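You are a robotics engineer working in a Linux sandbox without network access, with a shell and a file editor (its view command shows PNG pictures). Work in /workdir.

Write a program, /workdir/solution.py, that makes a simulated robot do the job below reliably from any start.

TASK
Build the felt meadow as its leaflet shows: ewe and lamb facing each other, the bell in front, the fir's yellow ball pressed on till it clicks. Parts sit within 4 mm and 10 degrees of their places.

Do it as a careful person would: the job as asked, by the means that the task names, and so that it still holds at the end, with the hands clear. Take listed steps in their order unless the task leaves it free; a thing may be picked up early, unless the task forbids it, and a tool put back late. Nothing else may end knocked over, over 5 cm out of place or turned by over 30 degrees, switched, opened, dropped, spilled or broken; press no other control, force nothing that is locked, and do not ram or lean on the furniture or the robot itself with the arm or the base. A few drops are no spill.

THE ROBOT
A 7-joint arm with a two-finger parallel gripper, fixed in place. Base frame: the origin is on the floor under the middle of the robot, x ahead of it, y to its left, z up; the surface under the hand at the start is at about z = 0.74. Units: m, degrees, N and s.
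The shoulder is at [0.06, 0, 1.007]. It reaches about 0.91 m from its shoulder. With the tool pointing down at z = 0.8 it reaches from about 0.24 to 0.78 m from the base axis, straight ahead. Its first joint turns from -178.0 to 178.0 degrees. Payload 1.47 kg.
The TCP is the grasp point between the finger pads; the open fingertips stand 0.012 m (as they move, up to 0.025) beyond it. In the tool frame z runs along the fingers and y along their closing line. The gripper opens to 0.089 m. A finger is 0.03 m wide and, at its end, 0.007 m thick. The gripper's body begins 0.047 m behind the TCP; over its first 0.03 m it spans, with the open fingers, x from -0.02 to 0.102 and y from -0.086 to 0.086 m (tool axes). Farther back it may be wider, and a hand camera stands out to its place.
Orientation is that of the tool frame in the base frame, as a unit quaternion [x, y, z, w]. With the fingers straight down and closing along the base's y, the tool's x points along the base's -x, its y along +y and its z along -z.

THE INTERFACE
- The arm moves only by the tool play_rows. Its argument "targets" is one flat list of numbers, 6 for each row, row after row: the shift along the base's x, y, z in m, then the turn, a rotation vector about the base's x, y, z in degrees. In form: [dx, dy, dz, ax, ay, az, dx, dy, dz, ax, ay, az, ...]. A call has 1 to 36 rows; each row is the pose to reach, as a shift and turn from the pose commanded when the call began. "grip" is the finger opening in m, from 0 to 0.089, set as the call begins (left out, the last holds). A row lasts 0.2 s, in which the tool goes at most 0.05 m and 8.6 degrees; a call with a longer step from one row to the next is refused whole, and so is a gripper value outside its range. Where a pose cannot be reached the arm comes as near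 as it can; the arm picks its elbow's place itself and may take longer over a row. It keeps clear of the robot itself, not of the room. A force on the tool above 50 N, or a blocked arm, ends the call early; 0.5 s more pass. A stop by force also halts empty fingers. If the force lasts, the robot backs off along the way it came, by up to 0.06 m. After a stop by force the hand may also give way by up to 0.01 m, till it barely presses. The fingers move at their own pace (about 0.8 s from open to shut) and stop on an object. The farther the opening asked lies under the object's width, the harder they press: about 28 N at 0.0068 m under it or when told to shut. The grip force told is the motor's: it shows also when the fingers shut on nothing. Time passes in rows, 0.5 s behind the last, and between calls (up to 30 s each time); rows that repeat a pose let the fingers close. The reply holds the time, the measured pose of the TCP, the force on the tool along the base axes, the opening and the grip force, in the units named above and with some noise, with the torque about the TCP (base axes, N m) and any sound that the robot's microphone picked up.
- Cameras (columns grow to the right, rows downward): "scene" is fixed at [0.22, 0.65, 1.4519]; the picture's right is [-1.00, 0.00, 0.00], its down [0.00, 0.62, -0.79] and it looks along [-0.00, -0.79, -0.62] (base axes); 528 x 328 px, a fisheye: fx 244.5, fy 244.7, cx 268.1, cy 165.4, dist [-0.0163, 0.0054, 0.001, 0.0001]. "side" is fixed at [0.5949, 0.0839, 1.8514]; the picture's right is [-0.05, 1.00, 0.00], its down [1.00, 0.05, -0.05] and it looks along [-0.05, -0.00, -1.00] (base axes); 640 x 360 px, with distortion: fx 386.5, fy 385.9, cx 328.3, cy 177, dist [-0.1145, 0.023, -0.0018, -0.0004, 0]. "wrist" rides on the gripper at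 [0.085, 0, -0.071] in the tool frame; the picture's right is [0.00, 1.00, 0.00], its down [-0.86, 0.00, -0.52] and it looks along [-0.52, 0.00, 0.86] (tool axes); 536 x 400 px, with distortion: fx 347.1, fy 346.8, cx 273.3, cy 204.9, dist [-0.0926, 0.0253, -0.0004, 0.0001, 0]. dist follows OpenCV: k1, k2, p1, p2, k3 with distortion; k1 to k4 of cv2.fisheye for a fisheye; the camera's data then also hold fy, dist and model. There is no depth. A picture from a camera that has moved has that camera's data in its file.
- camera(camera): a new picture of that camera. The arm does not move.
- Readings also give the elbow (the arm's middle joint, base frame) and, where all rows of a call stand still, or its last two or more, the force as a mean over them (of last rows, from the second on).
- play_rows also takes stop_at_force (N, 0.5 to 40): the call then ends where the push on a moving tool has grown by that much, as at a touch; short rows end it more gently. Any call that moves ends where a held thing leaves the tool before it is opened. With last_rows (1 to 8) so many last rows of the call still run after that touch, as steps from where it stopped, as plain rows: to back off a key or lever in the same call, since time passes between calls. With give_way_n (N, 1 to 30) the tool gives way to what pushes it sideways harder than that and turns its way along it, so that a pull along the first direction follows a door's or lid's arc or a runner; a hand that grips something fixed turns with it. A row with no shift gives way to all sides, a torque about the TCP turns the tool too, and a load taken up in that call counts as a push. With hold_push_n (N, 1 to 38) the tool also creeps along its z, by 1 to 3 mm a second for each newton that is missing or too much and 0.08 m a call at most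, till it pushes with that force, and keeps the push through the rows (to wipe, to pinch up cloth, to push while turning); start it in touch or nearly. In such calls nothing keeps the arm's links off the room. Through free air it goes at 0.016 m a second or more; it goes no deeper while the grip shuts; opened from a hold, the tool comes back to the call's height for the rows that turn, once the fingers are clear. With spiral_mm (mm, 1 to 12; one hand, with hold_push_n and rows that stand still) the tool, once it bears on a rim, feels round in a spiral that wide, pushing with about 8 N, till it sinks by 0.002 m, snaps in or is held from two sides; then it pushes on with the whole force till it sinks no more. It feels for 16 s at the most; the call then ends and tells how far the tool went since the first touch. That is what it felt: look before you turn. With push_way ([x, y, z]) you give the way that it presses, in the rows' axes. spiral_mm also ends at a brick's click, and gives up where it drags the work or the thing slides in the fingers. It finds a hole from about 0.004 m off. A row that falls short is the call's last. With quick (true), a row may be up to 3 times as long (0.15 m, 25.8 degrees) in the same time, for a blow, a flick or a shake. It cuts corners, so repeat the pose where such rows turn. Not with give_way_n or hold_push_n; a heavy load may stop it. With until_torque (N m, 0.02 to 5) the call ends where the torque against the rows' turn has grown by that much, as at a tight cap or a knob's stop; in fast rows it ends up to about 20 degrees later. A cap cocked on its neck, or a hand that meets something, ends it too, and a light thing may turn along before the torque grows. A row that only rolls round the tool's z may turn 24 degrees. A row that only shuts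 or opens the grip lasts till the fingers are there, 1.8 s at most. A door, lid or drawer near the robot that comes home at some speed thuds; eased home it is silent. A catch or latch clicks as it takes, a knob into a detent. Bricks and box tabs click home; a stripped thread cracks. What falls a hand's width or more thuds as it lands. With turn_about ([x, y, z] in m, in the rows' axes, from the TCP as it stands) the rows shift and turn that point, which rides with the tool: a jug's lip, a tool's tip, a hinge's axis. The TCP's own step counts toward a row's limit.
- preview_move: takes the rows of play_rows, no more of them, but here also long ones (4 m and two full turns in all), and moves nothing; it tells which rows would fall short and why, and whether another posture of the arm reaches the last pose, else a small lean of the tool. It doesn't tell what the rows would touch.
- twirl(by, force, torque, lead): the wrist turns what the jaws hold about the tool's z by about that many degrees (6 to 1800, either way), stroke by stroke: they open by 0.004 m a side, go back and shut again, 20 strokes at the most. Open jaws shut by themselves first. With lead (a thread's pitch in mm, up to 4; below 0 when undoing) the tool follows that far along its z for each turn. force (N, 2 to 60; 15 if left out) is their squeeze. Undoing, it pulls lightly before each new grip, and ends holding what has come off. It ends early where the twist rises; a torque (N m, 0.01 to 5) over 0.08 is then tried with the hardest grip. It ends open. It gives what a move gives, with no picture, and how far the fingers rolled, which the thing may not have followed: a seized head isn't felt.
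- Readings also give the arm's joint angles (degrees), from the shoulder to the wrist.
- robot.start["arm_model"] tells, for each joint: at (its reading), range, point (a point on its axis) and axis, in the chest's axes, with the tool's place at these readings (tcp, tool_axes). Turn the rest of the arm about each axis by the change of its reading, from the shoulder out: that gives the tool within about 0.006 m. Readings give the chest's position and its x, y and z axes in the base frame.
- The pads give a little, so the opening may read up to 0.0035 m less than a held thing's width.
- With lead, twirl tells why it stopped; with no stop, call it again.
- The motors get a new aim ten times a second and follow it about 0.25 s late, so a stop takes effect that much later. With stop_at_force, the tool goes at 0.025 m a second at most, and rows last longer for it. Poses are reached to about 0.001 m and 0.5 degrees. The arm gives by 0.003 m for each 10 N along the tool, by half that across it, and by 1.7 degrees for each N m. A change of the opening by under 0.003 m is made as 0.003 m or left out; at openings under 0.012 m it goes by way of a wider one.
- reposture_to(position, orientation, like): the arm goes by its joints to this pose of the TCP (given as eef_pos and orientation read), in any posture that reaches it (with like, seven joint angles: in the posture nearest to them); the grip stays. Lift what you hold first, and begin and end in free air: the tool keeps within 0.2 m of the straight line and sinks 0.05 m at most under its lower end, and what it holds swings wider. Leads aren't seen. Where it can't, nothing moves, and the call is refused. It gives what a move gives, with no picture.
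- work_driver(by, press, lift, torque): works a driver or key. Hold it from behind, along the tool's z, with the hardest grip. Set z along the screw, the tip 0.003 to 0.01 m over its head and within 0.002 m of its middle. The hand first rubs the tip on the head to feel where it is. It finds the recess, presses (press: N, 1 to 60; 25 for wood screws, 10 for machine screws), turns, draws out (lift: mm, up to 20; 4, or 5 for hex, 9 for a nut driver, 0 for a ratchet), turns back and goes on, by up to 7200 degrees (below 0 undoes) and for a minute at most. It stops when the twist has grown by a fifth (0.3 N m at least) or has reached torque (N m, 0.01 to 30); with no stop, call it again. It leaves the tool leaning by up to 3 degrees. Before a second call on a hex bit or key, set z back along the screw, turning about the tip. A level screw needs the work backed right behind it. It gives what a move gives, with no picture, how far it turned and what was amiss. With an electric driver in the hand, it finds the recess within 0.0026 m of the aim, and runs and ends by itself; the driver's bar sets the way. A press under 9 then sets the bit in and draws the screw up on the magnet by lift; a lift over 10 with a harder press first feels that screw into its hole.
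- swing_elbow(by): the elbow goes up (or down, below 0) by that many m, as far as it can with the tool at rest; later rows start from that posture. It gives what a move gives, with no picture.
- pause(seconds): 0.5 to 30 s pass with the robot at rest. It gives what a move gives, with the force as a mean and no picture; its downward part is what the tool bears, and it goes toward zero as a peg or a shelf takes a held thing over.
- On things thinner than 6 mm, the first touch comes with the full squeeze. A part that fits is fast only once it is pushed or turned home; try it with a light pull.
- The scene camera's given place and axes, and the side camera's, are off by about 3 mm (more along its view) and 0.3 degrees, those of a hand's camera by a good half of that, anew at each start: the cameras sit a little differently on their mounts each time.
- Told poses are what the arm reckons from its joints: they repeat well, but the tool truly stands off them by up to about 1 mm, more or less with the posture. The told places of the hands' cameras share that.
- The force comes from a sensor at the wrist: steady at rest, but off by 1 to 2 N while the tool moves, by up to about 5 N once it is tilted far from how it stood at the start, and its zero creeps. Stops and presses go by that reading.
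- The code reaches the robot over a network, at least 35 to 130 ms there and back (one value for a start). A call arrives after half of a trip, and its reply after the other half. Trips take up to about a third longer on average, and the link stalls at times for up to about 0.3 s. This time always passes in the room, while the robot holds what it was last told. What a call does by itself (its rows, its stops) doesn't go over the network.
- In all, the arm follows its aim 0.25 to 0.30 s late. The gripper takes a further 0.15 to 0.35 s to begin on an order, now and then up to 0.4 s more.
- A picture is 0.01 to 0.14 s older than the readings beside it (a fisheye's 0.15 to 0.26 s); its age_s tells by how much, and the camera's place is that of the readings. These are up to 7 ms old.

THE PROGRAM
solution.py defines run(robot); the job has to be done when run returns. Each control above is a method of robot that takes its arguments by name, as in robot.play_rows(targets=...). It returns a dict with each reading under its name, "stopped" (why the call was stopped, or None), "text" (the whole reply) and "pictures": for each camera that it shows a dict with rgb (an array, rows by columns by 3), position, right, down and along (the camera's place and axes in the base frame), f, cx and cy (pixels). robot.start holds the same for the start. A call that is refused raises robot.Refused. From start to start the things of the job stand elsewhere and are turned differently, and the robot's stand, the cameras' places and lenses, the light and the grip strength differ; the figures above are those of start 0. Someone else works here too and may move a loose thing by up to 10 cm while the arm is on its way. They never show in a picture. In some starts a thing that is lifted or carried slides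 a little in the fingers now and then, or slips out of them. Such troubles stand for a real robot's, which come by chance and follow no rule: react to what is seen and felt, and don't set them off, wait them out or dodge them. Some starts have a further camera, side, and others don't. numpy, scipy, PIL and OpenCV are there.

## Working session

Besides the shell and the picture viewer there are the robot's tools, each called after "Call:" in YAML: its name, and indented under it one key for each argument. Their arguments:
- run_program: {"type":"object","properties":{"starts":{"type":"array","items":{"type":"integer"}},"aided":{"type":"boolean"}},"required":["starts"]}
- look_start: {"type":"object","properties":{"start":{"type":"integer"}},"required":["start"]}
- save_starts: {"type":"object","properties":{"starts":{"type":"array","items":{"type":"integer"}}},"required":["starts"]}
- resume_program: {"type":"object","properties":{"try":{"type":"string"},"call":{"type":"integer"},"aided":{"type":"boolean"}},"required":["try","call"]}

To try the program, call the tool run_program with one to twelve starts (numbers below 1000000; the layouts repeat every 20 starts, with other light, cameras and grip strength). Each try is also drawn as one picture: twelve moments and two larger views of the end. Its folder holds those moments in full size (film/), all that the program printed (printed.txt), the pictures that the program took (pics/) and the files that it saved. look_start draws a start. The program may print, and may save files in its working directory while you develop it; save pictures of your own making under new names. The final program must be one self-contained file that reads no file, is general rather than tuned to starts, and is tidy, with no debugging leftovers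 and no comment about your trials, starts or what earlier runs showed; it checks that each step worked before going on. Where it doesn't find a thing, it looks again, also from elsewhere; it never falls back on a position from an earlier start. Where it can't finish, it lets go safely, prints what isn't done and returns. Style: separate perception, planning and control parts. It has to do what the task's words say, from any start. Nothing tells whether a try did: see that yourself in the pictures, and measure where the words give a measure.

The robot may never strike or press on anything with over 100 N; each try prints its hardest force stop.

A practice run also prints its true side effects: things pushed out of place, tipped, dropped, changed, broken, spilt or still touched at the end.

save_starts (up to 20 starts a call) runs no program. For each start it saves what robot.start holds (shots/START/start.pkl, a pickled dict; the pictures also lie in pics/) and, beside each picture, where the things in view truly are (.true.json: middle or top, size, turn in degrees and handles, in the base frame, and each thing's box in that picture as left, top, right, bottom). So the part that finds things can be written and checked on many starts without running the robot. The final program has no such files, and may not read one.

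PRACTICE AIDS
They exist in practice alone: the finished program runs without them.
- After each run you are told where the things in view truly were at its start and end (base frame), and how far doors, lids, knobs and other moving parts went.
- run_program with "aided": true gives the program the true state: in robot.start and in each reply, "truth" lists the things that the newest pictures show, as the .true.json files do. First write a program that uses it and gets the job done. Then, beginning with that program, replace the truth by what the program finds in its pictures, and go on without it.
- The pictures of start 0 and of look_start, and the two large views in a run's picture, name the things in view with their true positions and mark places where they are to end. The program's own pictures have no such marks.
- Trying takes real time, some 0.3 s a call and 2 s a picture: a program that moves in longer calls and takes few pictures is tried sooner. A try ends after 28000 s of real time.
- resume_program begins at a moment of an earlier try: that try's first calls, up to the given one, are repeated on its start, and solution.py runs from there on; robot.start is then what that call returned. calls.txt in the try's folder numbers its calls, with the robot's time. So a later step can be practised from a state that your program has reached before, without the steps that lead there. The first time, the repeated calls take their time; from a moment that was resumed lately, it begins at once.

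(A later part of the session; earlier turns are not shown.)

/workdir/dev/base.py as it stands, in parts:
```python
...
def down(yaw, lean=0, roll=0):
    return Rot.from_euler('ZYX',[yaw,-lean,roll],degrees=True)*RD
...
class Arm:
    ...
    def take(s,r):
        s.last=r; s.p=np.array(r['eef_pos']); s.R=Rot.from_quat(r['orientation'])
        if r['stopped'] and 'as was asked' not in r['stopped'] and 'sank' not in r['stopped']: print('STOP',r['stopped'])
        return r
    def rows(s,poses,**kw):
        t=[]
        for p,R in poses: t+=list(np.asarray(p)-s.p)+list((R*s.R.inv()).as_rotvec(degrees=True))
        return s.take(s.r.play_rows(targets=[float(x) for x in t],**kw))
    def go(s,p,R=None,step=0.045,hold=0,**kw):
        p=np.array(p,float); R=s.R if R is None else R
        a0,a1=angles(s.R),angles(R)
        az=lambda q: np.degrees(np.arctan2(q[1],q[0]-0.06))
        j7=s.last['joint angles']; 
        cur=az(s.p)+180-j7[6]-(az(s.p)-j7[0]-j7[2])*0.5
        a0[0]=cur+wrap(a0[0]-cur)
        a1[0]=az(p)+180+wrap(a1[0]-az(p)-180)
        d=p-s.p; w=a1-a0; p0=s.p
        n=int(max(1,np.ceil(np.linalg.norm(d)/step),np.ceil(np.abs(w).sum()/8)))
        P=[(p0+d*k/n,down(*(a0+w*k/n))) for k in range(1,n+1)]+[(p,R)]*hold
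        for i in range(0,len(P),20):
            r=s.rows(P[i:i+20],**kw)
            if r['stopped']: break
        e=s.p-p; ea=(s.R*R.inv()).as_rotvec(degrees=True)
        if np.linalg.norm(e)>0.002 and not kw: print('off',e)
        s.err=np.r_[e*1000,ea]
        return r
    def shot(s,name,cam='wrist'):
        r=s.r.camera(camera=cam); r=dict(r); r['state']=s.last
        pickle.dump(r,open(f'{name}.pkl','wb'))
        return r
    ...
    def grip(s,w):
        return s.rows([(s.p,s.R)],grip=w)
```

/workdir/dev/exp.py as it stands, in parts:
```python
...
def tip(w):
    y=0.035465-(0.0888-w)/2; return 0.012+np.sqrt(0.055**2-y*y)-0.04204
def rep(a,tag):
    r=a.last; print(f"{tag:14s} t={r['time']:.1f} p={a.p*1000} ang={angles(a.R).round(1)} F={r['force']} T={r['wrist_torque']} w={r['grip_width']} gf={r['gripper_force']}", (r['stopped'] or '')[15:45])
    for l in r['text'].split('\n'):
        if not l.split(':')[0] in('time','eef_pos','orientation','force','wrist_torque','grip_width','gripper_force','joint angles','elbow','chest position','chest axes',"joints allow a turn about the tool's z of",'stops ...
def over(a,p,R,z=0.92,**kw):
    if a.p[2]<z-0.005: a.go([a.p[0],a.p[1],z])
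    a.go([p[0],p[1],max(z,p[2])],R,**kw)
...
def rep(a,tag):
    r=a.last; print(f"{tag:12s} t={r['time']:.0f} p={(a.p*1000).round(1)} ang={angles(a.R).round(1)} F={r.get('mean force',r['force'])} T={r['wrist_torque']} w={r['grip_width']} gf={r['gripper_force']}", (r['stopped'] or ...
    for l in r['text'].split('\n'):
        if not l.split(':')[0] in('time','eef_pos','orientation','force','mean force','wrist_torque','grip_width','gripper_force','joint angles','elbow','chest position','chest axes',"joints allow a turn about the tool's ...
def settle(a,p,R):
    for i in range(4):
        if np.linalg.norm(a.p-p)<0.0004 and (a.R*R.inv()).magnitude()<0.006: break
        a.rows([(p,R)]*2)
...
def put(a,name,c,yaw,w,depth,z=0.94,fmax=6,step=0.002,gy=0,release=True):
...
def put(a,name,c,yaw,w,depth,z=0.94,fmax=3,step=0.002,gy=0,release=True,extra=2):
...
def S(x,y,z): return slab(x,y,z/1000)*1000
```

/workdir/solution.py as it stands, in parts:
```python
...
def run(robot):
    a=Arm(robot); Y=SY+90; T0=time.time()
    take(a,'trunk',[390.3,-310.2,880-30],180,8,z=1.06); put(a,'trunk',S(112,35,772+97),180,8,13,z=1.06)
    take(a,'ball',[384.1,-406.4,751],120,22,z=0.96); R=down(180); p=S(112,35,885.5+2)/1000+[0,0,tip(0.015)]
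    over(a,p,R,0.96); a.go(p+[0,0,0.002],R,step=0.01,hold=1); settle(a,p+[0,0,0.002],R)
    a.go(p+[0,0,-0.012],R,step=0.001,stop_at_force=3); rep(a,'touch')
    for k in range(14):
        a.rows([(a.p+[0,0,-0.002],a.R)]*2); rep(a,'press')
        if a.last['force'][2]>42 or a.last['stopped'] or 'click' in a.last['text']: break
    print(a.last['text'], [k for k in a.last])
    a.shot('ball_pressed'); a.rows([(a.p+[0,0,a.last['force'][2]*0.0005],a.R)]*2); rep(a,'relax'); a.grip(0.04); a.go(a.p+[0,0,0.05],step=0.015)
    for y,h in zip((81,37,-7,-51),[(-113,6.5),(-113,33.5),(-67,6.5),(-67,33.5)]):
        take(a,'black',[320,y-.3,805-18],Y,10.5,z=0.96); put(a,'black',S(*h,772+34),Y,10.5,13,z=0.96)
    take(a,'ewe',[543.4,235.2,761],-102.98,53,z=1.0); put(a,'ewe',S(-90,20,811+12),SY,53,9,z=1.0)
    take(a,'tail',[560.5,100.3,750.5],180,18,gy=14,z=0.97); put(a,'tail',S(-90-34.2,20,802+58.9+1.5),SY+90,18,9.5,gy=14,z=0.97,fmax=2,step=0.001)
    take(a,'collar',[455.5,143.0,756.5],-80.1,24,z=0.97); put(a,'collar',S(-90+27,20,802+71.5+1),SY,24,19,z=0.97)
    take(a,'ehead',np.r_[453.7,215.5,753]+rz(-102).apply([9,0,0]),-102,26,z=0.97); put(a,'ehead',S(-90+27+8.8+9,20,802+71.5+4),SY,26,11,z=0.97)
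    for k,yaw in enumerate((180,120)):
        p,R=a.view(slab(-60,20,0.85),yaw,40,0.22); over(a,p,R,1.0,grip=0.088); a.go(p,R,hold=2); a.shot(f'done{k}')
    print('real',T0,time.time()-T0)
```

Call:
run_program:
  starts: [29,49,69]

```text
start 29: the program ran to its end; ended at 385 s after 277 calls; force stops 2, the hardest at 81 N; side effects: none; picture: runs/013_start29/film.png
truly, at the start (base frame, m): meadow slab middle [0.429, -0.088, 0.761], turned 89.0 degrees; black leg middle [0.32, 0.081, 0.779], turned -90.0 degrees; black leg middle [0.32, 0.037, 0.779], turned -90.0 degrees; black leg middle [0.32, -0.007, 0.779], turned -90.0 degrees; black leg middle [0.32, -0.051, 0.779], turned -90.0 degrees; ewe body middle [0.543, 0.236, 0.785], turned -103.0 degrees; ewe head middle [0.453, 0.216, 0.763], turned -102.0 degrees; bell collar middle [0.456, 0.14, 0.76], turned -80.0 degrees; tail pompom middle [0.56, 0.101, 0.757], turned -142.0 degrees; brown leg middle [0.32, -0.109, 0.774], turned -90.0 degrees; lamb body middle [0.276, -0.363, 0.775], turned -48.0 degrees; lamb head middle [0.371, 0.274, 0.761], turned 118.0 degrees; fir trunk middle [0.39, -0.31, 0.816], turned -90.0 degrees; largest fir tier middle [0.465, -0.39, 0.759], turned -90.0 degrees; large fir tier middle [0.547, -0.315, 0.759], turned -117.0 degrees; small fir tier middle [0.543, -0.426, 0.759], turned 30.0 degrees
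truly, at the end (base frame, m): meadow slab middle [0.429, -0.088, 0.761], turned 89.0 degrees; black leg middle [0.42, -0.201, 0.785], turned -90.0 degrees; black leg middle [0.393, -0.201, 0.785], turned -90.0 degrees; black leg middle [0.421, -0.155, 0.785], turned -84.0 degrees; black leg middle [0.394, -0.154, 0.785], turned -89.0 degrees; ewe body middle [0.528, 0.189, 0.785], turned -98.0 degrees; ewe head middle [0.364, -0.068, 0.787], turned 128.0 degrees; bell collar middle [0.407, -0.123, 0.777], turned -81.0 degrees; brown leg middle [0.32, -0.109, 0.774], turned -90.0 degrees; brown leg middle [0.32, -0.153, 0.774], turned -90.0 degrees; brown leg middle [0.32, -0.197, 0.774], turned -90.0 degrees; brown leg middle [0.32, -0.241, 0.774], turned -90.0 degrees; lamb body middle [0.276, -0.363, 0.775], turned -48.0 degrees; lamb head middle [0.371, 0.274, 0.761], turned 118.0 degrees; fir trunk middle [0.396, 0.024, 0.822], turned -80.0 degrees; largest fir tier middle [0.465, -0.39, 0.759], turned -90.0 degrees
3] F=[-1.04, 0.46, 3.72] T=[0.05, -0.12, 0.01] w=0.0109 gf=28.0 3: it sank and bears again, or
      | the tool went since the first touch: [-0.001, 0.0004, -0.0126]
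black shut   t=162 p=[320.8  -7.4 812.3] ang=[178.7  -0.2  -0.3] F=[-0.28, -0.03, -0.26] T=[0.0, -0.07, 0.01] w=0.0109 gf=27.9 
black d=12.4 t=177 p=[ 420.8 -155.3  818.4] ang=[178.7   0.   -0.3] F=[-0.3, -0.3, 0.1] T=[0.03, -0.08, 0.01] w=0.0109 gf=28.2 9: the force on the tool chang
black shut   t=192 p=[319.3 -51.4 811.6] ang=[178.7  -0.1   0.1] F=[-0.36, 0.04, -0.18] T=[-0.02, -0.07, 0.01] w=0.0109 gf=28.0 
black d=1.0  t=207 p=[ 393.7 -154.3  829.8] ang=[179.4  -0.3  -0.1] F=[-0.6, 0.1, -0.1] T=[-0.02, -0.06, 0.01] w=0.0109 gf=27.2 3: the force on the tool chang
black spiral d=13.6 t=210 p=[ 394.  -154.5  817.2] ang=[179.3  -0.3  -0.1] F=[-1.22, 0.59, 3.32] T=[-0.01, -0.08, 0.0] w=0.0109 gf=27.7 3: it sank and bears again, or
      | the tool went since the first touch: [-0.0001, 0.0002, -0.0125]
ewe shut     t=228 p=[544.  234.8 783.3] ang=[-103.1    0.2    0. ] F=[-0.31, 0.16, -0.1] T=[-0.03, -0.04, 0.02] w=0.0 gf=18.7 
ewe shut     t=243 p=[543.8 235.1 783.6] ang=[-103.     0.1   -0.1] F=[-0.33, 0.16, -0.03] T=[-0.03, -0.06, 0.01] w=0.0 gf=20.8 
ewe d=11.0   t=262 p=[ 407.3 -177.1  834.1] ang=[88.9  0.2  0. ] F=[-0.3, 0.2, -0.1] T=[-0.04, -0.06, 0.0] w=0.0 gf=21.1 
tail shut    t=279 p=[560.1 100.  775.4] ang=[-179.7   -0.     0. ] F=[-0.41, 0.33, 0.02] T=[-0.06, -0.05, 0.01] w=0.0148 gf=2.4 
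tail d=12.3  t=295 p=[ 407.1 -212.6  875. ] ang=[179.1  -0.5  -0. ] F=[-0.2, 0.1, -0.3] T=[-0.04, -0.04, -0.01] w=0.0148 gf=3.3 
off [0.0102 0.0009 0.0197]
STOP stopped in row 2: the force on the tool passed its limit at 66 N (the readings are from after the stop); the commanded pose is now the measured one
STOP stopped in row 2: the force on the tool passed its limit at 81 N (the readings are from after the stop); the commanded pose is now the measured one
collar shut  t=313 p=[456.1 142.9 781.8] ang=[-80.1  -0.   -0.2] F=[-0.22, 0.08, -0.29] T=[-0.03, -0.06, 0.0] w=0.0239 gf=28.6 
collar d=21.0 t=332 p=[ 407.4 -150.4  878.4] ang=[89.   0.  -0.2] F=[-0.2, 0.1, -0.4] T=[-0.02, -0.05, 0.0] w=0.0239 gf=27.8 
ehead shut   t=352 p=[451.6 206.7 778.3] ang=[-102.    -0.1    0.1] F=[-0.28, 0.07, -0.17] T=[-0.02, -0.04, 0.01] w=0.0268 gf=28.2 
ehead d=12.7 t=370 p=[ 408.  -133.4  889.6] ang=[89.1 -0.2  0.2] F=[0.0, 0.0, 0.0] T=[0.0, -0.02, 0.01] w=0.0268 gf=27.8 
real 1798752484.4222233 608.3795943260193

start 49: the program ran to its end; ended at 391 s after 256 calls; force stops 0; side effects: none; picture: runs/013_start49/film.png
truly, at the start (base frame, m): meadow slab middle [0.429, -0.088, 0.761], turned 89.0 degrees; black leg middle [0.32, 0.081, 0.779], turned -90.0 degrees; black leg middle [0.32, 0.037, 0.779], turned -90.0 degrees; black leg middle [0.32, -0.007, 0.779], turned -90.0 degrees; black leg middle [0.32, -0.051, 0.779], turned -90.0 degrees; ewe body middle [0.543, 0.236, 0.785], turned -103.0 degrees; ewe head middle [0.453, 0.216, 0.763], turned -102.0 degrees; bell collar middle [0.456, 0.14, 0.76], turned -80.0 degrees; tail pompom middle [0.56, 0.101, 0.757], turned -142.0 degrees; brown leg middle [0.32, -0.109, 0.774], turned -90.0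 degrees; brown leg middle [0.32, -0.153, 0.774], turned -90.0 degrees; brown leg middle [0.32, -0.197, 0.774], turned -90.0 degrees; brown leg middle [0.32, -0.241, 0.774], turned -90.0 degrees; lamb body middle [0.276, -0.363, 0.775], turned -48.0 degrees; lamb head middle [0.371, 0.274, 0.761], turned 118.0 degrees; fir trunk middle [0.39, -0.31, 0.816], turned -90.0 degrees
truly, at the end (base frame, m): meadow slab middle [0.429, -0.088, 0.761], turned 89.0 degrees; black leg middle [0.419, -0.201, 0.785], turned -81.0 degrees; black leg middle [0.393, -0.2, 0.785], turned -80.0 degrees; black leg middle [0.421, -0.155, 0.785], turned -82.0 degrees; black leg middle [0.394, -0.155, 0.785], turned -78.0 degrees; ewe body middle [0.406, -0.178, 0.838], turned 89.0 degrees; ewe head middle [0.42, -0.109, 0.786], turned -89.0 degrees; bell collar middle [0.411, -0.179, 0.857], turned -89.0 degrees; tail pompom middle [0.406, -0.212, 0.86], turned -146.0 degrees; brown leg middle [0.32, -0.109, 0.774], turned -90.0 degrees; brown leg middle [0.32, -0.153, 0.774], turned -90.0 degrees; brown leg middle [0.32, -0.197, 0.774], turned -90.0 degrees; brown leg middle [0.32, -0.241, 0.774], turned -90.0 degrees; lamb body middle [0.276, -0.363, 0.775], turned -48.0 degrees; lamb head middle [0.371, 0.274, 0.761], turned 118.0 degrees; fir trunk middle [0.396, 0.025, 0.822], turned -80.0 degrees
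-0.   0.] F=[-0.1, 0.2, 0.4] T=[-0.04, -0.01, 0.01] w=0.0109 gf=27.7 4: the force on the tool chang
black spiral d=13.8 t=209 p=[ 391.8 -152.8  817. ] ang=[178.7  -0.1   1.1] F=[-0.52, 0.2, 5.27] T=[-0.05, -0.03, 0.01] w=0.0109 gf=27.9 3: it sank and bears again, or
      | the tool went since the first touch: [-0.0033, 0.0014, -0.0007]
ewe shut     t=225 p=[543.6 235.6 783.6] ang=[-103.4    0.4   -0.3] F=[-0.29, 0.21, 0.59] T=[-0.02, -0.04, 0.0] w=0.052 gf=26.6 
ewe d=8.4    t=243 p=[ 407.7 -177.8  836.7] ang=[89.1  0.1 -0.1] F=[-0.1, 0.3, 0.8] T=[0.0, -0.02, 0.01] w=0.052 gf=27.4 7: the force on the tool chang
tail shut    t=259 p=[560. 100. 775.] ang=[-179.9   -0.1   -0.2] F=[-0.34, 0.1, 0.25] T=[-0.02, -0.06, 0.0] w=0.0153 gf=2.3 
tail d=9.8   t=276 p=[ 407.3 -212.5  877.5] ang=[178.7   0.2   0.2] F=[-0.3, 0.2, 2.0] T=[-0.03, -0.04, 0.01] w=0.0177 gf=8.2 
collar shut  t=291 p=[455.2 143.  781.9] ang=[-80.    0.4   0.2] F=[-0.05, 0.1, 0.36] T=[-0.01, 0.0, 0.01] w=0.0241 gf=27.8 
collar d=-0.4 t=307 p=[ 409.1 -150.6  899.8] ang=[89. -0.  0.] F=[0.0, 0.1, 0.7] T=[-0.02, 0.01, 0.01] w=0.0241 gf=28.0 3: the force on the tool chang
collar spiral d=-0.1 t=325 p=[ 406.9 -151.1  899.5] ang=[88.4 -0.2 -0.5] F=[-0.23, 0.77, 6.3] T=[-0.01, 0.0, 0.01] w=0.0241 gf=28.0 
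      | the tool went since the first touch: [-0.0024, -0.0003, 0.0]
collar d=-0.3 t=326 p=[ 406.7 -151.2  899.7] ang=[88.8 -0.2 -0.5] F=[0.2, 0.1, 0.8] T=[-0.01, 0.03, 0.01] w=0.0241 gf=27.8 3: the force on the tool chang
collar d=-0.6 t=327 p=[ 405.3 -150.   900. ] ang=[88.9 -0.2 -0. ] F=[0.0, 0.4, 1.3] T=[-0.06, -0.03, 0.01] w=0.0241 gf=28.3 3: the force on the tool chang
ehead shut   t=342 p=[451.6 206.4 778. ] ang=[-102.    -0.2   -0. ] F=[-0.12, 0.2, 0.56] T=[-0.06, -0.03, 0.0] w=0.0269 gf=27.8 
ehead d=-0.6 t=358 p=[ 408.1 -133.6  902.9] ang=[88.9 -0.   0.2] F=[-0.1, 0.2, 0.7] T=[-0.04, -0.02, 0.01] w=0.0269 gf=27.6 4: the force on the tool chang
ehead spiral d=-0.4 t=376 p=[ 407.4 -135.5  902.7] ang=[87.7 -0.2 -0.2] F=[-0.25, 0.79, 6.16] T=[-0.11, -0.04, 0.01] w=0.0269 gf=28.5 
      | the tool went since the first touch: [-0.001, -0.0018, 0.0001]
ehead d=-0.3 t=377 p=[ 406.5 -135.4  902.6] ang=[88.8  0.1 -0.2] F=[-0.2, 0.7, 1.3] T=[-0.1, -0.04, 0.01] w=0.0269 gf=27.6 3: the force on the tool chang
ehead d=-0.4 t=378 p=[ 406.  -135.6  902.7] ang=[88.7  0.1 -0.2] F=[-0.1, 0.4, 1.4] T=[-0.05, -0.02, 0.02] w=0.0269 gf=28.1 3: the force on the tool chang
real 1798752484.4293885 870.2797863483429

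start 69: the program ran to its end; ended at 355 s after 245 calls; force stops 0; side effects: none; picture: runs/013_start69/film.png
truly, at the start (base frame, m): meadow slab middle [0.429, -0.088, 0.761], turned 89.0 degrees; black leg middle [0.32, 0.081, 0.779], turned -90.0 degrees; black leg middle [0.32, 0.037, 0.779], turned -90.0 degrees; black leg middle [0.32, -0.007, 0.779], turned -90.0 degrees; black leg middle [0.32, -0.051, 0.779], turned -90.0 degrees; ewe body middle [0.543, 0.236, 0.785], turned -103.0 degrees; ewe head middle [0.453, 0.216, 0.763], turned -102.0 degrees; bell collar middle [0.456, 0.14, 0.76], turned -80.0 degrees; tail pompom middle [0.56, 0.101, 0.757], turned -142.0 degrees; brown leg middle [0.32, -0.109, 0.774], turned -90.0 degrees; brown leg middle [0.32, -0.153, 0.774], turned -90.0 degrees; brown leg middle [0.32, -0.197, 0.774], turned -90.0 degrees; brown leg middle [0.32, -0.241, 0.774], turned -90.0 degrees; lamb body middle [0.276, -0.363, 0.775], turned -48.0 degrees; lamb head middle [0.371, 0.274, 0.761], turned 118.0 degrees; fir trunk middle [0.39, -0.31, 0.816], turned -90.0 degrees
truly, at the end (base frame, m): meadow slab middle [0.429, -0.088, 0.761], turned 89.0 degrees; black leg middle [0.42, -0.2, 0.785], turned -78.0 degrees; black leg middle [0.393, -0.2, 0.785], turned -76.0 degrees; black leg middle [0.421, -0.155, 0.785], turned -77.0 degrees; black leg middle [0.394, -0.154, 0.785], turned -86.0 degrees; ewe body middle [0.407, -0.178, 0.838], turned 89.0 degrees; ewe head middle [0.408, -0.142, 0.877], turned 89.0 degrees; bell collar middle [0.408, -0.146, 0.859], turned 88.0 degrees; tail pompom middle [0.406, -0.211, 0.86], turned -148.0 degrees; brown leg middle [0.32, -0.109, 0.774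], turned -90.0 degrees; brown leg middle [0.32, -0.153, 0.774], turned -90.0 degrees; brown leg middle [0.32, -0.197, 0.774], turned -90.0 degrees; brown leg middle [0.32, -0.241, 0.774], turned -90.0 degrees; lamb body middle [0.276, -0.363, 0.775], turned -48.0 degrees; lamb head middle [0.371, 0.274, 0.761], turned 118.0 degrees; fir trunk middle [0.396, 0.025, 0.822], turned -80.0 degrees
rce on the tool chang
black shut   t=133 p=[319.8  36.8 812. ] ang=[179.1   0.1  -0.1] F=[-0.06, -0.4, 0.23] T=[0.06, 0.01, 0.0] w=0.0108 gf=27.7 
black d=0.4  t=147 p=[ 393.8 -201.   830.4] ang=[179.1  -0.2  -0.1] F=[-0.3, -0.1, 0.7] T=[0.02, 0.0, 0.0] w=0.0108 gf=28.2 3: the force on the tool chang
black spiral d=13.3 t=152 p=[ 392.4 -200.5  817.5] ang=[178.9  -0.1   0.1] F=[-0.82, 0.94, 4.7] T=[0.04, 0.0, 0.0] w=0.0108 gf=28.0 3: it sank and bears again, or
      | the tool went since the first touch: [-0.0013, 0.0007, -0.0129]
black shut   t=163 p=[320.1  -7.1 811.8] ang=[178.9  -0.1  -0. ] F=[-0.09, -0.26, 0.1] T=[0.04, -0.01, 0.0] w=0.0108 gf=28.2 
black d=13.2 t=175 p=[ 421.4 -155.   817.6] ang=[178.9  -0.    0.5] F=[0.1, -0.2, 0.6] T=[0.04, 0.01, 0.01] w=0.0108 gf=28.2 9: the force on the tool chang
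black shut   t=188 p=[319.8 -50.8 811.5] ang=[179.2  -0.2  -0.1] F=[0.0, -0.14, 0.02] T=[0.02, 0.0, 0.0] w=0.0108 gf=28.1 
black d=13.6 t=199 p=[ 394.2 -154.5  817.2] ang=[178.9  -0.2  -0. ] F=[0.1, 0.0, 0.5] T=[-0.01, -0.01, 0.0] w=0.0108 gf=27.9 9: the force on the tool chang
ewe shut     t=215 p=[544.2 235.1 783.9] ang=[-102.8   -0.2   -0.1] F=[-0.2, -0.17, 0.46] T=[0.04, -0.06, -0.01] w=0.0524 gf=27.8 
ewe d=8.2    t=233 p=[ 407.  -178.2  836.9] ang=[88.9 -0.1 -0.4] F=[-0.1, 0.0, 0.6] T=[0.0, 0.02, 0.0] w=0.0529 gf=27.4 7: the force on the tool chang
tail shut    t=247 p=[560.6 100.  775.5] ang=[-180.    -0.1    0.2] F=[0.12, -0.22, 0.18] T=[0.03, 0.02, 0.01] w=0.0147 gf=4.3 
tail d=9.0   t=262 p=[ 406.6 -212.4  878.3] ang=[178.7  -0.5  -0. ] F=[0.1, -0.3, 1.1] T=[0.03, 0.01, 0.0] w=0.0177 gf=10.3 14: the force on the tool chan
collar shut  t=278 p=[454.6 143.1 781. ] ang=[-80.1  -0.1   0.1] F=[0.04, -0.08, 0.39] T=[0.03, 0.02, 0.01] w=0.0239 gf=27.7 
collar d=2.3 t=292 p=[ 408.1 -150.9  897.1] ang=[88.9 -0.1 -0.2] F=[0.2, -0.2, 0.6] T=[0.05, 0.04, 0.01] w=0.0239 gf=27.4 4: the force on the tool chang
collar spiral d=19.2 t=310 p=[ 407.  -153.1  880.2] ang=[88.2  0.1 -0.4] F=[-0.21, 0.61, 5.74] T=[0.0, 0.05, 0.01] w=0.0239 gf=27.8 
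      | the tool went since the first touch: [-0.0014, -0.0021, 0.0003]
off [-0.0016 -0.0004 -0.0031]
ehead shut   t=329 p=[451.5 206.7 777.8] ang=[-102.1    0.2    0.3] F=[0.08, -0.15, 0.33] T=[0.04, 0.03, 0.01] w=0.0269 gf=27.4 
ehead d=10.5 t=342 p=[ 408.2 -132.9  891.8] ang=[88.9  0.2  0.1] F=[-0.1, 0.0, 1.2] T=[0.02, 0.01, 0.0] w=0.0269 gf=28.3 8: the force on the tool chang
real 1798752484.4326735 708.0858800411224
```

```bash
cd /workdir; ls runs; for d in runs/01[345]*; do echo $d; grep -E "press|touch|relax|real|sound|click|tail|collar|ehead|ewe|STOP" $d/printed.txt | cut -c1-175; done
```

```text
002_start9
003_start9
004_start9
005_start17
006_start9
007_start9
008_start9
009_start9
010_start9
011_start9
012_start9
013_start29
013_start49
013_start69
runs/013_start29
touch        t=64 p=[395.9  23.6 912.4] ang=[179.8   0.3  -0.1] F=[-0.5, -0.3, 0.3] T=[0.05, -0.08, 0.0] w=0.0151 gf=28.0 5: the force on the tool chang
press        t=65 p=[395.6  24.5 911.8] ang=[179.9   0.3  -0.1] F=[0.1, -0.1, 1.5] T=[0.06, -0.02, 0.01] w=0.0151 gf=28.0 
press        t=66 p=[396.   24.6 910.6] ang=[179.8   0.3  -0.1] F=[-0.7, -0.1, 5.8] T=[0.0, -0.08, 0.02] w=0.0148 gf=28.4 
press        t=67 p=[396.3  24.  910.7] ang=[179.9   0.1   0. ] F=[-0.6, -0.2, 9.1] T=[0.02, -0.05, 0.01] w=0.0148 gf=27.5 
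press        t=68 p=[397.3  24.1 910.3] ang=[179.9  -0.    0. ] F=[-0.8, -0.3, 12.9] T=[0.04, -0.06, 0.01] w=0.0148 gf=27.9 
press        t=70 p=[398.3  23.8 910.5] ang=[179.9  -0.1  -0. ] F=[-0.3, -0.5, 16.6] T=[0.07, 0.01, 0.01] w=0.0148 gf=27.7 
press        t=71 p=[399.1  24.  910.1] ang=[179.9  -0.3   0.1] F=[-0.4, -0.4, 19.8] T=[0.05, -0.01, 0.0] w=0.0148 gf=28.0 
press        t=72 p=[400.1  24.  909.9] ang=[179.8  -0.3   0.1] F=[-0.1, -0.2, 23.1] T=[0.03, 0.02, -0.02] w=0.0148 gf=27.5 
press        t=73 p=[400.   24.2 909.4] ang=[179.9  -0.5   0.1] F=[-0.1, -0.2, 25.1] T=[0.04, 0.0, -0.01] w=0.0143 gf=27.9 
press        t=74 p=[401.1  24.1 908.1] ang=[179.9  -0.6   0.1] F=[0.0, 0.0, 27.1] T=[0.01, 0.03, 0.0] w=0.0143 gf=27.4 
press        t=75 p=[400.1  23.8 905.2] ang=[179.9  -0.3   0.1] F=[0.0, 0.1, 24.6] T=[0.0, 0.03, 0.0] w=0.0143 gf=27.7 
press        t=76 p=[398.1  24.4 897.7] ang=[179.8   0.1   0. ] F=[-0.4, -0.2, 15.7] T=[0.02, 0.09, 0.01] w=0.0143 gf=27.3 
press        t=77 p=[395.3  24.1 887.8] ang=[179.8   0.3  -0.1] F=[0.2, -0.1, -0.2] T=[0.01, -0.09, 0.0] w=0.0143 gf=27.9 
press        t=78 p=[395.8  24.2 886.2] ang=[179.8   0.3  -0.1] F=[0.0, -0.2, 0.4] T=[0.02, -0.09, 0.01] w=0.0143 gf=28.3 
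press        t=79 p=[395.8  23.9 884.2] ang=[179.8   0.3  -0.1] F=[-0.1, -0.2, 0.2] T=[0.01, -0.11, 0.0] w=0.0143 gf=27.9 
relax        t=81 p=[395.8  23.9 884.3] ang=[179.9   0.3  -0.1] F=[-0.1, -0.1, 0.3] T=[0.0, -0.09, 0.0] w=0.0143 gf=28.2 
      | the tool went since the first touch: [-0.001, 0.0004, -0.0126]
      | the tool went since the first touch: [-0.0001, 0.0002, -0.0125]
ewe shut     t=228 p=[544.  234.8 783.3] ang=[-103.1    0.2    0. ] F=[-0.31, 0.16, -0.1] T=[-0.03, -0.04, 0.02] w=0.0 gf=18.7 
ewe shut     t=243 p=[543.8 235.1 783.6] ang=[-103.     0.1   -0.1] F=[-0.33, 0.16, -0.03] T=[-0.03, -0.06, 0.01] w=0.0 gf=20.8 
ewe d=11.0   t=262 p=[ 407.3 -177.1  834.1] ang=[88.9  0.2  0. ] F=[-0.3, 0.2, -0.1] T=[-0.04, -0.06, 0.0] w=0.0 gf=21.1 
tail shut    t=279 p=[560.1 100.  775.4] ang=[-179.7   -0.     0. ] F=[-0.41, 0.33, 0.02] T=[-0.06, -0.05, 0.01] w=0.0148 gf=2.4 
tail d=12.3  t=295 p=[ 407.1 -212.6  875. ] ang=[179.1  -0.5  -0. ] F=[-0.2, 0.1, -0.3] T=[-0.04, -0.04, -0.01] w=0.0148 gf=3.3 
STOP stopped in row 2: the force on the tool passed its limit at 66 N (the readings are from after the stop); the commanded pose is now the measured one
STOP stopped in row 2: the force on the tool passed its limit at 81 N (the readings are from after the stop); the commanded pose is now the measured one
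collar shut  t=313 p=[456.1 142.9 781.8] ang=[-80.1  -0.   -0.2] F=[-0.22, 0.08, -0.29] T=[-0.03, -0.06, 0.0] w=0.0239 gf=28.6 
collar d=21.0 t=332 p=[ 407.4 -150.4  878.4] ang=[89.   0.  -0.2] F=[-0.2, 0.1, -0.4] T=[-0.02, -0.05, 0.0] w=0.0239 gf=27.8 
ehead shut   t=352 p=[451.6 206.7 778.3] ang=[-102.    -0.1    0.1] F=[-0.28, 0.07, -0.17] T=[-0.02, -0.04, 0.01] w=0.0268 gf=28.2 
ehead d=12.7 t=370 p=[ 408.  -133.4  889.6] ang=[89.1 -0.2  0.2] F=[0.0, 0.0, 0.0] T=[0.0, -0.02, 0.01] w=0.0268 gf=27.8 
real 1798752484.4222233 608.3795943260193
runs/013_start49
      | the tool went since the first touch: [-0.0028, -0.0004, -0.001]
touch        t=75 p=[396.1  24.8 911.9] ang=[179.9  -0.1   0.3] F=[-0.5, 0.0, 0.4] T=[0.01, -0.07, -0.01] w=0.0156 gf=27.8 6: the force on the tool chang
press        t=76 p=[396.5  25.  910.9] ang=[179.9  -0.2   0.3] F=[-0.5, 0.6, 7.2] T=[0.0, -0.03, 0.0] w=0.0156 gf=28.5 
press        t=77 p=[396.2  25.2 910.4] ang=[179.9  -0.2   0.3] F=[0.3, 0.3, 7.0] T=[-0.05, 0.04, -0.01] w=0.0156 gf=28.0 
press        t=78 p=[397.3  24.7 910.4] ang=[179.9  -0.5   0.3] F=[0.0, 0.3, 10.2] T=[-0.06, -0.04, 0.0] w=0.0156 gf=28.0 
press        t=79 p=[398.1  24.4 910.3] ang=[179.9  -0.7   0.3] F=[0.1, 0.1, 13.1] T=[-0.02, -0.04, -0.01] w=0.0156 gf=27.8 
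press        t=80 p=[398.8  24.8 910.2] ang=[179.9  -0.9   0.3] F=[-0.1, 0.1, 17.2] T=[-0.01, -0.08, 0.0] w=0.0156 gf=27.7 
press        t=81 p=[399.7  24.6 910. ] ang=[179.9  -0.9   0.2] F=[0.0, 0.2, 19.6] T=[-0.06, -0.08, 0.0] w=0.0156 gf=27.4 
press        t=82 p=[401.   24.4 909.5] ang=[-180.    -1.1    0.2] F=[0.0, 0.1, 21.7] T=[-0.06, -0.08, 0.01] w=0.0153 gf=28.4 
press        t=83 p=[401.1  24.6 908. ] ang=[179.9  -1.1   0.2] F=[0.2, 0.0, 22.2] T=[-0.05, -0.13, 0.01] w=0.015 gf=27.7 
press        t=84 p=[401.5  24.8 906.8] ang=[179.9  -1.3   0.2] F=[0.1, 0.3, 23.0] T=[-0.07, -0.15, 0.01] w=0.015 gf=28.4 
press        t=85 p=[401.3  25.2 905.1] ang=[179.9  -1.3   0.2] F=[0.0, 0.3, 23.8] T=[-0.07, -0.17, 0.0] w=0.015 gf=27.5 
press        t=86 p=[401.3  25.1 902.5] ang=[179.9  -1.3   0.2] F=[0.2, 0.0, 22.2] T=[-0.06, -0.13, 0.0] w=0.015 gf=27.2 
press        t=88 p=[396.2  25.1 887.9] ang=[179.9  -0.    0.1] F=[-0.2, 0.1, 0.1] T=[-0.02, 0.01, 0.0] w=0.015 gf=27.4 
press        t=89 p=[396.2  24.9 885.7] ang=[179.9  -0.    0.1] F=[-0.6, 0.2, 0.4] T=[-0.03, -0.03, 0.0] w=0.015 gf=27.8 
press        t=90 p=[396.2  25.  883.8] ang=[179.9  -0.    0.1] F=[-0.4, 0.1, 0.6] T=[-0.02, -0.01, -0.01] w=0.015 gf=27.7 
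relax        t=92 p=[396.2  25.  883.9] ang=[179.9  -0.    0.1] F=[-0.4, 0.2, 0.6] T=[-0.03, -0.01, 0.0] w=0.015 gf=28.0 
      | the tool went since the first touch: [-0.001, 0.0002, -0.0125]
      | the tool went since the first touch: [-0.0033, 0.0014, -0.0007]
ewe shut     t=225 p=[543.6 235.6 783.6] ang=[-103.4    0.4   -0.3] F=[-0.29, 0.21, 0.59] T=[-0.02, -0.04, 0.0] w=0.052 gf=26.6 
ewe d=8.4    t=243 p=[ 407.7 -177.8  836.7] ang=[89.1  0.1 -0.1] F=[-0.1, 0.3, 0.8] T=[0.0, -0.02, 0.01] w=0.052 gf=27.4 7: the force on the tool chang
tail shut    t=259 p=[560. 100. 775.] ang=[-179.9   -0.1   -0.2] F=[-0.34, 0.1, 0.25] T=[-0.02, -0.06, 0.0] w=0.0153 gf=2.3 
tail d=9.8   t=276 p=[ 407.3 -212.5  877.5] ang=[178.7   0.2   0.2] F=[-0.3, 0.2, 2.0] T=[-0.03, -0.04, 0.01] w=0.0177 gf=8.2 
collar shut  t=291 p=[455.2 143.  781.9] ang=[-80.    0.4   0.2] F=[-0.05, 0.1, 0.36] T=[-0.01, 0.0, 0.01] w=0.0241 gf=27.8 
collar d=-0.4 t=307 p=[ 409.1 -150.6  899.8] ang=[89. -0.  0.] F=[0.0, 0.1, 0.7] T=[-0.02, 0.01, 0.01] w=0.0241 gf=28.0 3: the force on the tool chang
collar spiral d=-0.1 t=325 p=[ 406.9 -151.1  899.5] ang=[88.4 -0.2 -0.5] F=[-0.23, 0.77, 6.3] T=[-0.01, 0.0, 0.01] w=0.0241 gf=28.0 
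      | the tool went since the first touch: [-0.0024, -0.0003, 0.0]
collar d=-0.3 t=326 p=[ 406.7 -151.2  899.7] ang=[88.8 -0.2 -0.5] F=[0.2, 0.1, 0.8] T=[-0.01, 0.03, 0.01] w=0.0241 gf=27.8 3: the force on the tool chang
collar d=-0.6 t=327 p=[ 405.3 -150.   900. ] ang=[88.9 -0.2 -0. ] F=[0.0, 0.4, 1.3] T=[-0.06, -0.03, 0.01] w=0.0241 gf=28.3 3: the force on the tool chang
ehead shut   t=342 p=[451.6 206.4 778. ] ang=[-102.    -0.2   -0. ] F=[-0.12, 0.2, 0.56] T=[-0.06, -0.03, 0.0] w=0.0269 gf=27.8 
ehead d=-0.6 t=358 p=[ 408.1 -133.6  902.9] ang=[88.9 -0.   0.2] F=[-0.1, 0.2, 0.7] T=[-0.04, -0.02, 0.01] w=0.0269 gf=27.6 4: the force on the tool chang
ehead spiral d=-0.4 t=376 p=[ 407.4 -135.5  902.7] ang=[87.7 -0.2 -0.2] F=[-0.25, 0.79, 6.16] T=[-0.11, -0.04, 0.01] w=0.0269 gf=28.5 
      | the tool went since the first touch: [-0.001, -0.0018, 0.0001]
ehead d=-0.3 t=377 p=[ 406.5 -135.4  902.6] ang=[88.8  0.1 -0.2] F=[-0.2, 0.7, 1.3] T=[-0.1, -0.04, 0.01] w=0.0269 gf=27.6 3: the force on the tool chang
ehead d=-0.4 t=378 p=[ 406.  -135.6  902.7] ang=[88.7  0.1 -0.2] F=[-0.1, 0.4, 1.4] T=[-0.05, -0.02, 0.02] w=0.0269 gf=28.1 3: the force on the tool chang
real 1798752484.4293885 870.2797863483429
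runs/013_start69
      | the tool went since the first touch: [-0.0003, 0.0021, -0.001]
touch        t=78 p=[395.9  24.1 911.5] ang=[-179.7   -0.1    0.3] F=[0.2, 0.2, 1.1] T=[-0.02, 0.03, 0.0] w=0.0147 gf=28.0 7: the force on the tool chang
press        t=79 p=[396.3  24.2 911.2] ang=[-179.8   -0.3    0.3] F=[0.2, -0.1, 4.4] T=[-0.04, 0.02, 0.0] w=0.0147 gf=28.1 
press        t=80 p=[396.5  24.1 910.5] ang=[-179.8   -0.3    0.3] F=[0.0, 0.0, 6.7] T=[-0.01, -0.03, 0.0] w=0.0147 gf=28.0 
press        t=81 p=[397.8  23.8 910.1] ang=[179.8  -0.3  -0.1] F=[0.1, -0.3, 9.5] T=[0.03, -0.01, 0.0] w=0.0147 gf=27.5 
press        t=82 p=[398.2  24.3 910.1] ang=[179.8  -0.3  -0.1] F=[0.3, -0.1, 12.6] T=[0.01, -0.01, 0.01] w=0.0147 gf=28.1 
press        t=83 p=[398.6  24.1 910.3] ang=[179.8  -0.6  -0.1] F=[0.1, -0.2, 16.0] T=[0.02, -0.04, 0.01] w=0.0147 gf=28.0 
press        t=84 p=[400.1  24.  910.1] ang=[179.8  -0.8  -0.1] F=[0.3, -0.3, 19.2] T=[0.03, -0.04, 0.0] w=0.0147 gf=28.2 
press        t=85 p=[400.7  24.6 909.9] ang=[179.8  -1.   -0.1] F=[0.5, -0.4, 22.7] T=[0.05, -0.05, 0.01] w=0.0147 gf=27.5 
press        t=86 p=[402.4  24.4 909.7] ang=[179.8  -1.1  -0.1] F=[0.5, -0.4, 24.5] T=[0.05, -0.08, 0.02] w=0.0147 gf=28.0 
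press        t=87 p=[402.2  24.4 908.6] ang=[179.8  -1.3  -0.1] F=[0.4, -0.6, 26.4] T=[0.02, -0.11, 0.0] w=0.0145 gf=28.2 
press        t=88 p=[402.2  24.1 907.5] ang=[179.8  -1.4  -0.1] F=[0.5, -0.3, 27.2] T=[0.03, -0.13, 0.0] w=0.0145 gf=28.2 
press        t=89 p=[401.9  24.3 904.4] ang=[179.8  -1.3  -0.1] F=[0.3, -0.1, 25.4] T=[0.02, -0.15, 0.0] w=0.0145 gf=28.0 
press        t=90 p=[399.7  24.2 896. ] ang=[179.8  -0.8  -0.1] F=[0.0, 0.1, 15.1] T=[-0.01, -0.14, 0.0] w=0.0145 gf=27.8 
press        t=91 p=[395.8  24.3 884.9] ang=[179.8   0.2  -0.1] F=[-0.3, -0.2, 0.5] T=[0.02, 0.03, 0.0] w=0.0145 gf=27.7 
press        t=92 p=[395.9  24.2 883.2] ang=[179.8   0.1  -0.1] F=[-0.3, -0.3, 0.5] T=[0.04, 0.03, 0.0] w=0.0145 gf=27.9 
relax        t=93 p=[395.8  24.2 883.2] ang=[179.8   0.2  -0.1] F=[-0.2, -0.3, 0.5] T=[0.04, 0.04, 0.01] w=0.0145 gf=28.0 
      | the tool went since the first touch: [-0.0013, 0.0007, -0.0129]
ewe shut     t=215 p=[544.2 235.1 783.9] ang=[-102.8   -0.2   -0.1] F=[-0.2, -0.17, 0.46] T=[0.04, -0.06, -0.01] w=0.0524 gf=27.8 
ewe d=8.2    t=233 p=[ 407.  -178.2  836.9] ang=[88.9 -0.1 -0.4] F=[-0.1, 0.0, 0.6] T=[0.0, 0.02, 0.0] w=0.0529 gf=27.4 7: the force on the tool chang
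tail shut    t=247 p=[560.6 100.  775.5] ang=[-180.    -0.1    0.2] F=[0.12, -0.22, 0.18] T=[0.03, 0.02, 0.01] w=0.0147 gf=4.3 
tail d=9.0   t=262 p=[ 406.6 -212.4  878.3] ang=[178.7  -0.5  -0. ] F=[0.1, -0.3, 1.1] T=[0.03, 0.01, 0.0] w=0.0177 gf=10.3 14: the force on the tool chan
collar shut  t=278 p=[454.6 143.1 781. ] ang=[-80.1  -0.1   0.1] F=[0.04, -0.08, 0.39] T=[0.03, 0.02, 0.01] w=0.0239 gf=27.7 
collar d=2.3 t=292 p=[ 408.1 -150.9  897.1] ang=[88.9 -0.1 -0.2] F=[0.2, -0.2, 0.6] T=[0.05, 0.04, 0.01] w=0.0239 gf=27.4 4: the force on the tool chang
collar spiral d=19.2 t=310 p=[ 407.  -153.1  880.2] ang=[88.2  0.1 -0.4] F=[-0.21, 0.61, 5.74] T=[0.0, 0.05, 0.01] w=0.0239 gf=27.8 
      | the tool went since the first touch: [-0.0014, -0.0021, 0.0003]
ehead shut   t=329 p=[451.5 206.7 777.8] ang=[-102.1    0.2    0.3] F=[0.08, -0.15, 0.33] T=[0.04, 0.03, 0.01] w=0.0269 gf=27.4 
ehead d=10.5 t=342 p=[ 408.2 -132.9  891.8] ang=[88.9  0.2  0.1] F=[-0.1, 0.0, 1.2] T=[0.02, 0.01, 0.0] w=0.0269 gf=28.3 8: the force on the tool chang
real 1798752484.4326735 708.0858800411224
```

```bash
cd /workdir && cat dev/base.py dev/exp.py > solution.py; cat >> solution.py <<'EOF'
import sys
def run(robot):
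    sys.stdout=open('log.txt','w')
    a=Arm(robot); Y=SY+90; T0=time.time()
    take(a,'trunk',[390.3,-310.2,880-30],180,8,z=1.06); put(a,'trunk',S(112,35,772+97),180,8,13,z=1.06)
    take(a,'ball',[384.1,-406.4,751],120,22,gy=17,z=0.96); R=down(180); p=S(112,35,885.5+2)/1000+[0,0,tip(0.018)]
    over(a,p,R,0.96); a.go(p+[0,0,0.002],R,step=0.01,hold=1); settle(a,p+[0,0,0.002],R)
    for k in range(2): a.go(p+[0,0,-0.012],R,step=0.001,stop_at_force=4); rep(a,'touch')
    a.shot('ball_set'); a.grip(0.034); a.go(p+[0,0,0.03],step=0.015); a.shot('ball_free'); a.grip(0); rep(a,'shut')
    p=S(112,35,885.5+18.3)/1000+[0,0,tip(0)]
    a.go(p+[0,0,0.003],R,step=0.01,hold=1); settle(a,p+[0,0,0.003],R)
    a.go(p+[0,0,-0.012],R,step=0.001,stop_at_force=3); rep(a,'touch')
    for k in range(20):
        a.rows([(np.r_[p[:2],a.p[2]-0.002],R)]*2); rep(a,'press')
        if k%4==0: a.shot(f'press{k:02d}')
        if a.last['force'][2]>44 or a.last['stopped'] or 'click' in a.last['text']: break
    print(a.last['text'], [k for k in a.last])
    a.shot('ball_pressed'); a.go(a.p+[0,0,0.04],step=0.015); a.grip(0.088); a.shot('ball_done')
    # servo
    a.go([0.47,-0.05,0.95],down(160),hold=2); c=a.p.copy(); R=a.R; base=np.zeros(3)
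    def mv(d,n=2,tag=''):
        nonlocal base
        t=[]
        for k in range(1,n+1): t+=list(np.array(d)/1000*min(1,k/max(1,n-1)))+[0,0,0]
        a.take(robot.play_rows(targets=[float(x) for x in t])); base=base+d
        print(tag,'cmd',base.round(1),'err',((a.p-c)*1000-base).round(1),(a.R*R.inv()).as_rotvec(degrees=True).round(1),a.last['joint angles'])
    for rep_ in range(2):
        for k in range(6): mv([0,0,-3.0])
        mv([0,0,18.0],4)
    mv([0,0,-10.0],3)
    for k in range(3): mv([0,0,0.0],4)
    for k in range(6): mv([0.3,0,0])
    for k in range(6): mv([-0.3,0,0])
    for k in range(6): mv([0,0.3,0])
    for k in range(6): mv([0,-0.3,0])
    for k in range(5): mv([0.4,0.4,-3])
    for k in range(5): mv([-0.4,-0.4,-3])
    sys.stdout.flush()
EOF
```

```text
(no output)
```

Call:
run_program:
  starts: [9,49]

```text
start 9: the program ran to its end; ended at 143 s after 130 calls; force stops 0; side effects: none; picture: runs/014_start9/film.png
truly, at the start (base frame, m): meadow slab middle [0.429, -0.088, 0.761], turned 89.0 degrees; black leg middle [0.32, 0.081, 0.779], turned -90.0 degrees; black leg middle [0.32, 0.037, 0.779], turned -90.0 degrees; black leg middle [0.32, -0.007, 0.779], turned -90.0 degrees; black leg middle [0.32, -0.051, 0.779], turned -90.0 degrees; ewe body middle [0.543, 0.236, 0.785], turned -103.0 degrees; ewe head middle [0.453, 0.216, 0.763], turned -102.0 degrees; bell collar middle [0.456, 0.14, 0.76], turned -80.0 degrees; tail pompom middle [0.56, 0.101, 0.757], turned -142.0 degrees; brown leg middle [0.32, -0.109, 0.774], turned -90.0 degrees; brown leg middle [0.32, -0.153, 0.774], turned -90.0 degrees; brown leg middle [0.32, -0.197, 0.774], turned -90.0 degrees; lamb body middle [0.276, -0.363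, 0.775], turned -48.0 degrees; lamb head middle [0.371, 0.274, 0.761], turned 118.0 degrees; fir trunk middle [0.39, -0.31, 0.816], turned -90.0 degrees; largest fir tier middle [0.465, -0.39, 0.759], turned -90.0 degrees
truly, at the end (base frame, m): meadow slab middle [0.429, -0.088, 0.761], turned 89.0 degrees; black leg middle [0.32, 0.081, 0.779], turned -90.0 degrees; black leg middle [0.32, 0.037, 0.779], turned -90.0 degrees; black leg middle [0.32, -0.007, 0.779], turned -90.0 degrees; black leg middle [0.32, -0.051, 0.779], turned -90.0 degrees; ewe body middle [0.543, 0.236, 0.785], turned -103.0 degrees; ewe head middle [0.453, 0.216, 0.763], turned -102.0 degrees; bell collar middle [0.456, 0.14, 0.76], turned -80.0 degrees; tail pompom middle [0.56, 0.101, 0.757], turned -142.0 degrees; brown leg middle [0.32, -0.109, 0.774], turned -90.0 degrees; brown leg middle [0.32, -0.153, 0.774], turned -90.0 degrees; brown leg middle [0.32, -0.197, 0.774], turned -90.0 degrees; brown leg middle [0.32, -0.241, 0.774], turned -90.0 degrees; lamb body middle [0.276, -0.363, 0.775], turned -48.0 degrees; lamb head middle [0.371, 0.274, 0.761], turned 118.0 degrees; fir trunk middle [0.399, 0.026, 0.823], turned -92.0 degrees

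start 49: the program ran to its end; ended at 146 s after 127 calls; force stops 0; side effects: none; picture: runs/014_start49/film.png
truly, at the start (base frame, m): meadow slab middle [0.429, -0.088, 0.761], turned 89.0 degrees; black leg middle [0.32, 0.081, 0.779], turned -90.0 degrees; black leg middle [0.32, 0.037, 0.779], turned -90.0 degrees; black leg middle [0.32, -0.007, 0.779], turned -90.0 degrees; black leg middle [0.32, -0.051, 0.779], turned -90.0 degrees; ewe body middle [0.543, 0.236, 0.785], turned -103.0 degrees; ewe head middle [0.453, 0.216, 0.763], turned -102.0 degrees; bell collar middle [0.456, 0.14, 0.76], turned -80.0 degrees; tail pompom middle [0.56, 0.101, 0.757], turned -142.0 degrees; brown leg middle [0.32, -0.109, 0.774], turned -90.0 degrees; brown leg middle [0.32, -0.153, 0.774], turned -90.0 degrees; brown leg middle [0.32, -0.197, 0.774], turned -90.0 degrees; brown leg middle [0.32, -0.241, 0.774], turned -90.0 degrees; lamb body middle [0.276, -0.363, 0.775], turned -48.0 degrees; lamb head middle [0.371, 0.274, 0.761], turned 118.0 degrees; fir trunk middle [0.39, -0.31, 0.816], turned -90.0 degrees
truly, at the end (base frame, m): meadow slab middle [0.429, -0.088, 0.761], turned 89.0 degrees; black leg middle [0.32, 0.081, 0.779], turned -90.0 degrees; black leg middle [0.32, 0.037, 0.779], turned -90.0 degrees; black leg middle [0.32, -0.007, 0.779], turned -90.0 degrees; black leg middle [0.32, -0.051, 0.779], turned -90.0 degrees; ewe body middle [0.543, 0.236, 0.785], turned -103.0 degrees; ewe head middle [0.453, 0.216, 0.763], turned -102.0 degrees; bell collar middle [0.456, 0.14, 0.76], turned -80.0 degrees; tail pompom middle [0.56, 0.101, 0.757], turned -142.0 degrees; brown leg middle [0.32, -0.109, 0.774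], turned -90.0 degrees; brown leg middle [0.32, -0.153, 0.774], turned -90.0 degrees; brown leg middle [0.32, -0.197, 0.774], turned -90.0 degrees; brown leg middle [0.32, -0.241, 0.774], turned -90.0 degrees; lamb body middle [0.276, -0.363, 0.775], turned -48.0 degrees; lamb head middle [0.371, 0.274, 0.761], turned 118.0 degrees; fir trunk middle [0.397, 0.024, 0.823], turned -87.0 degrees
```

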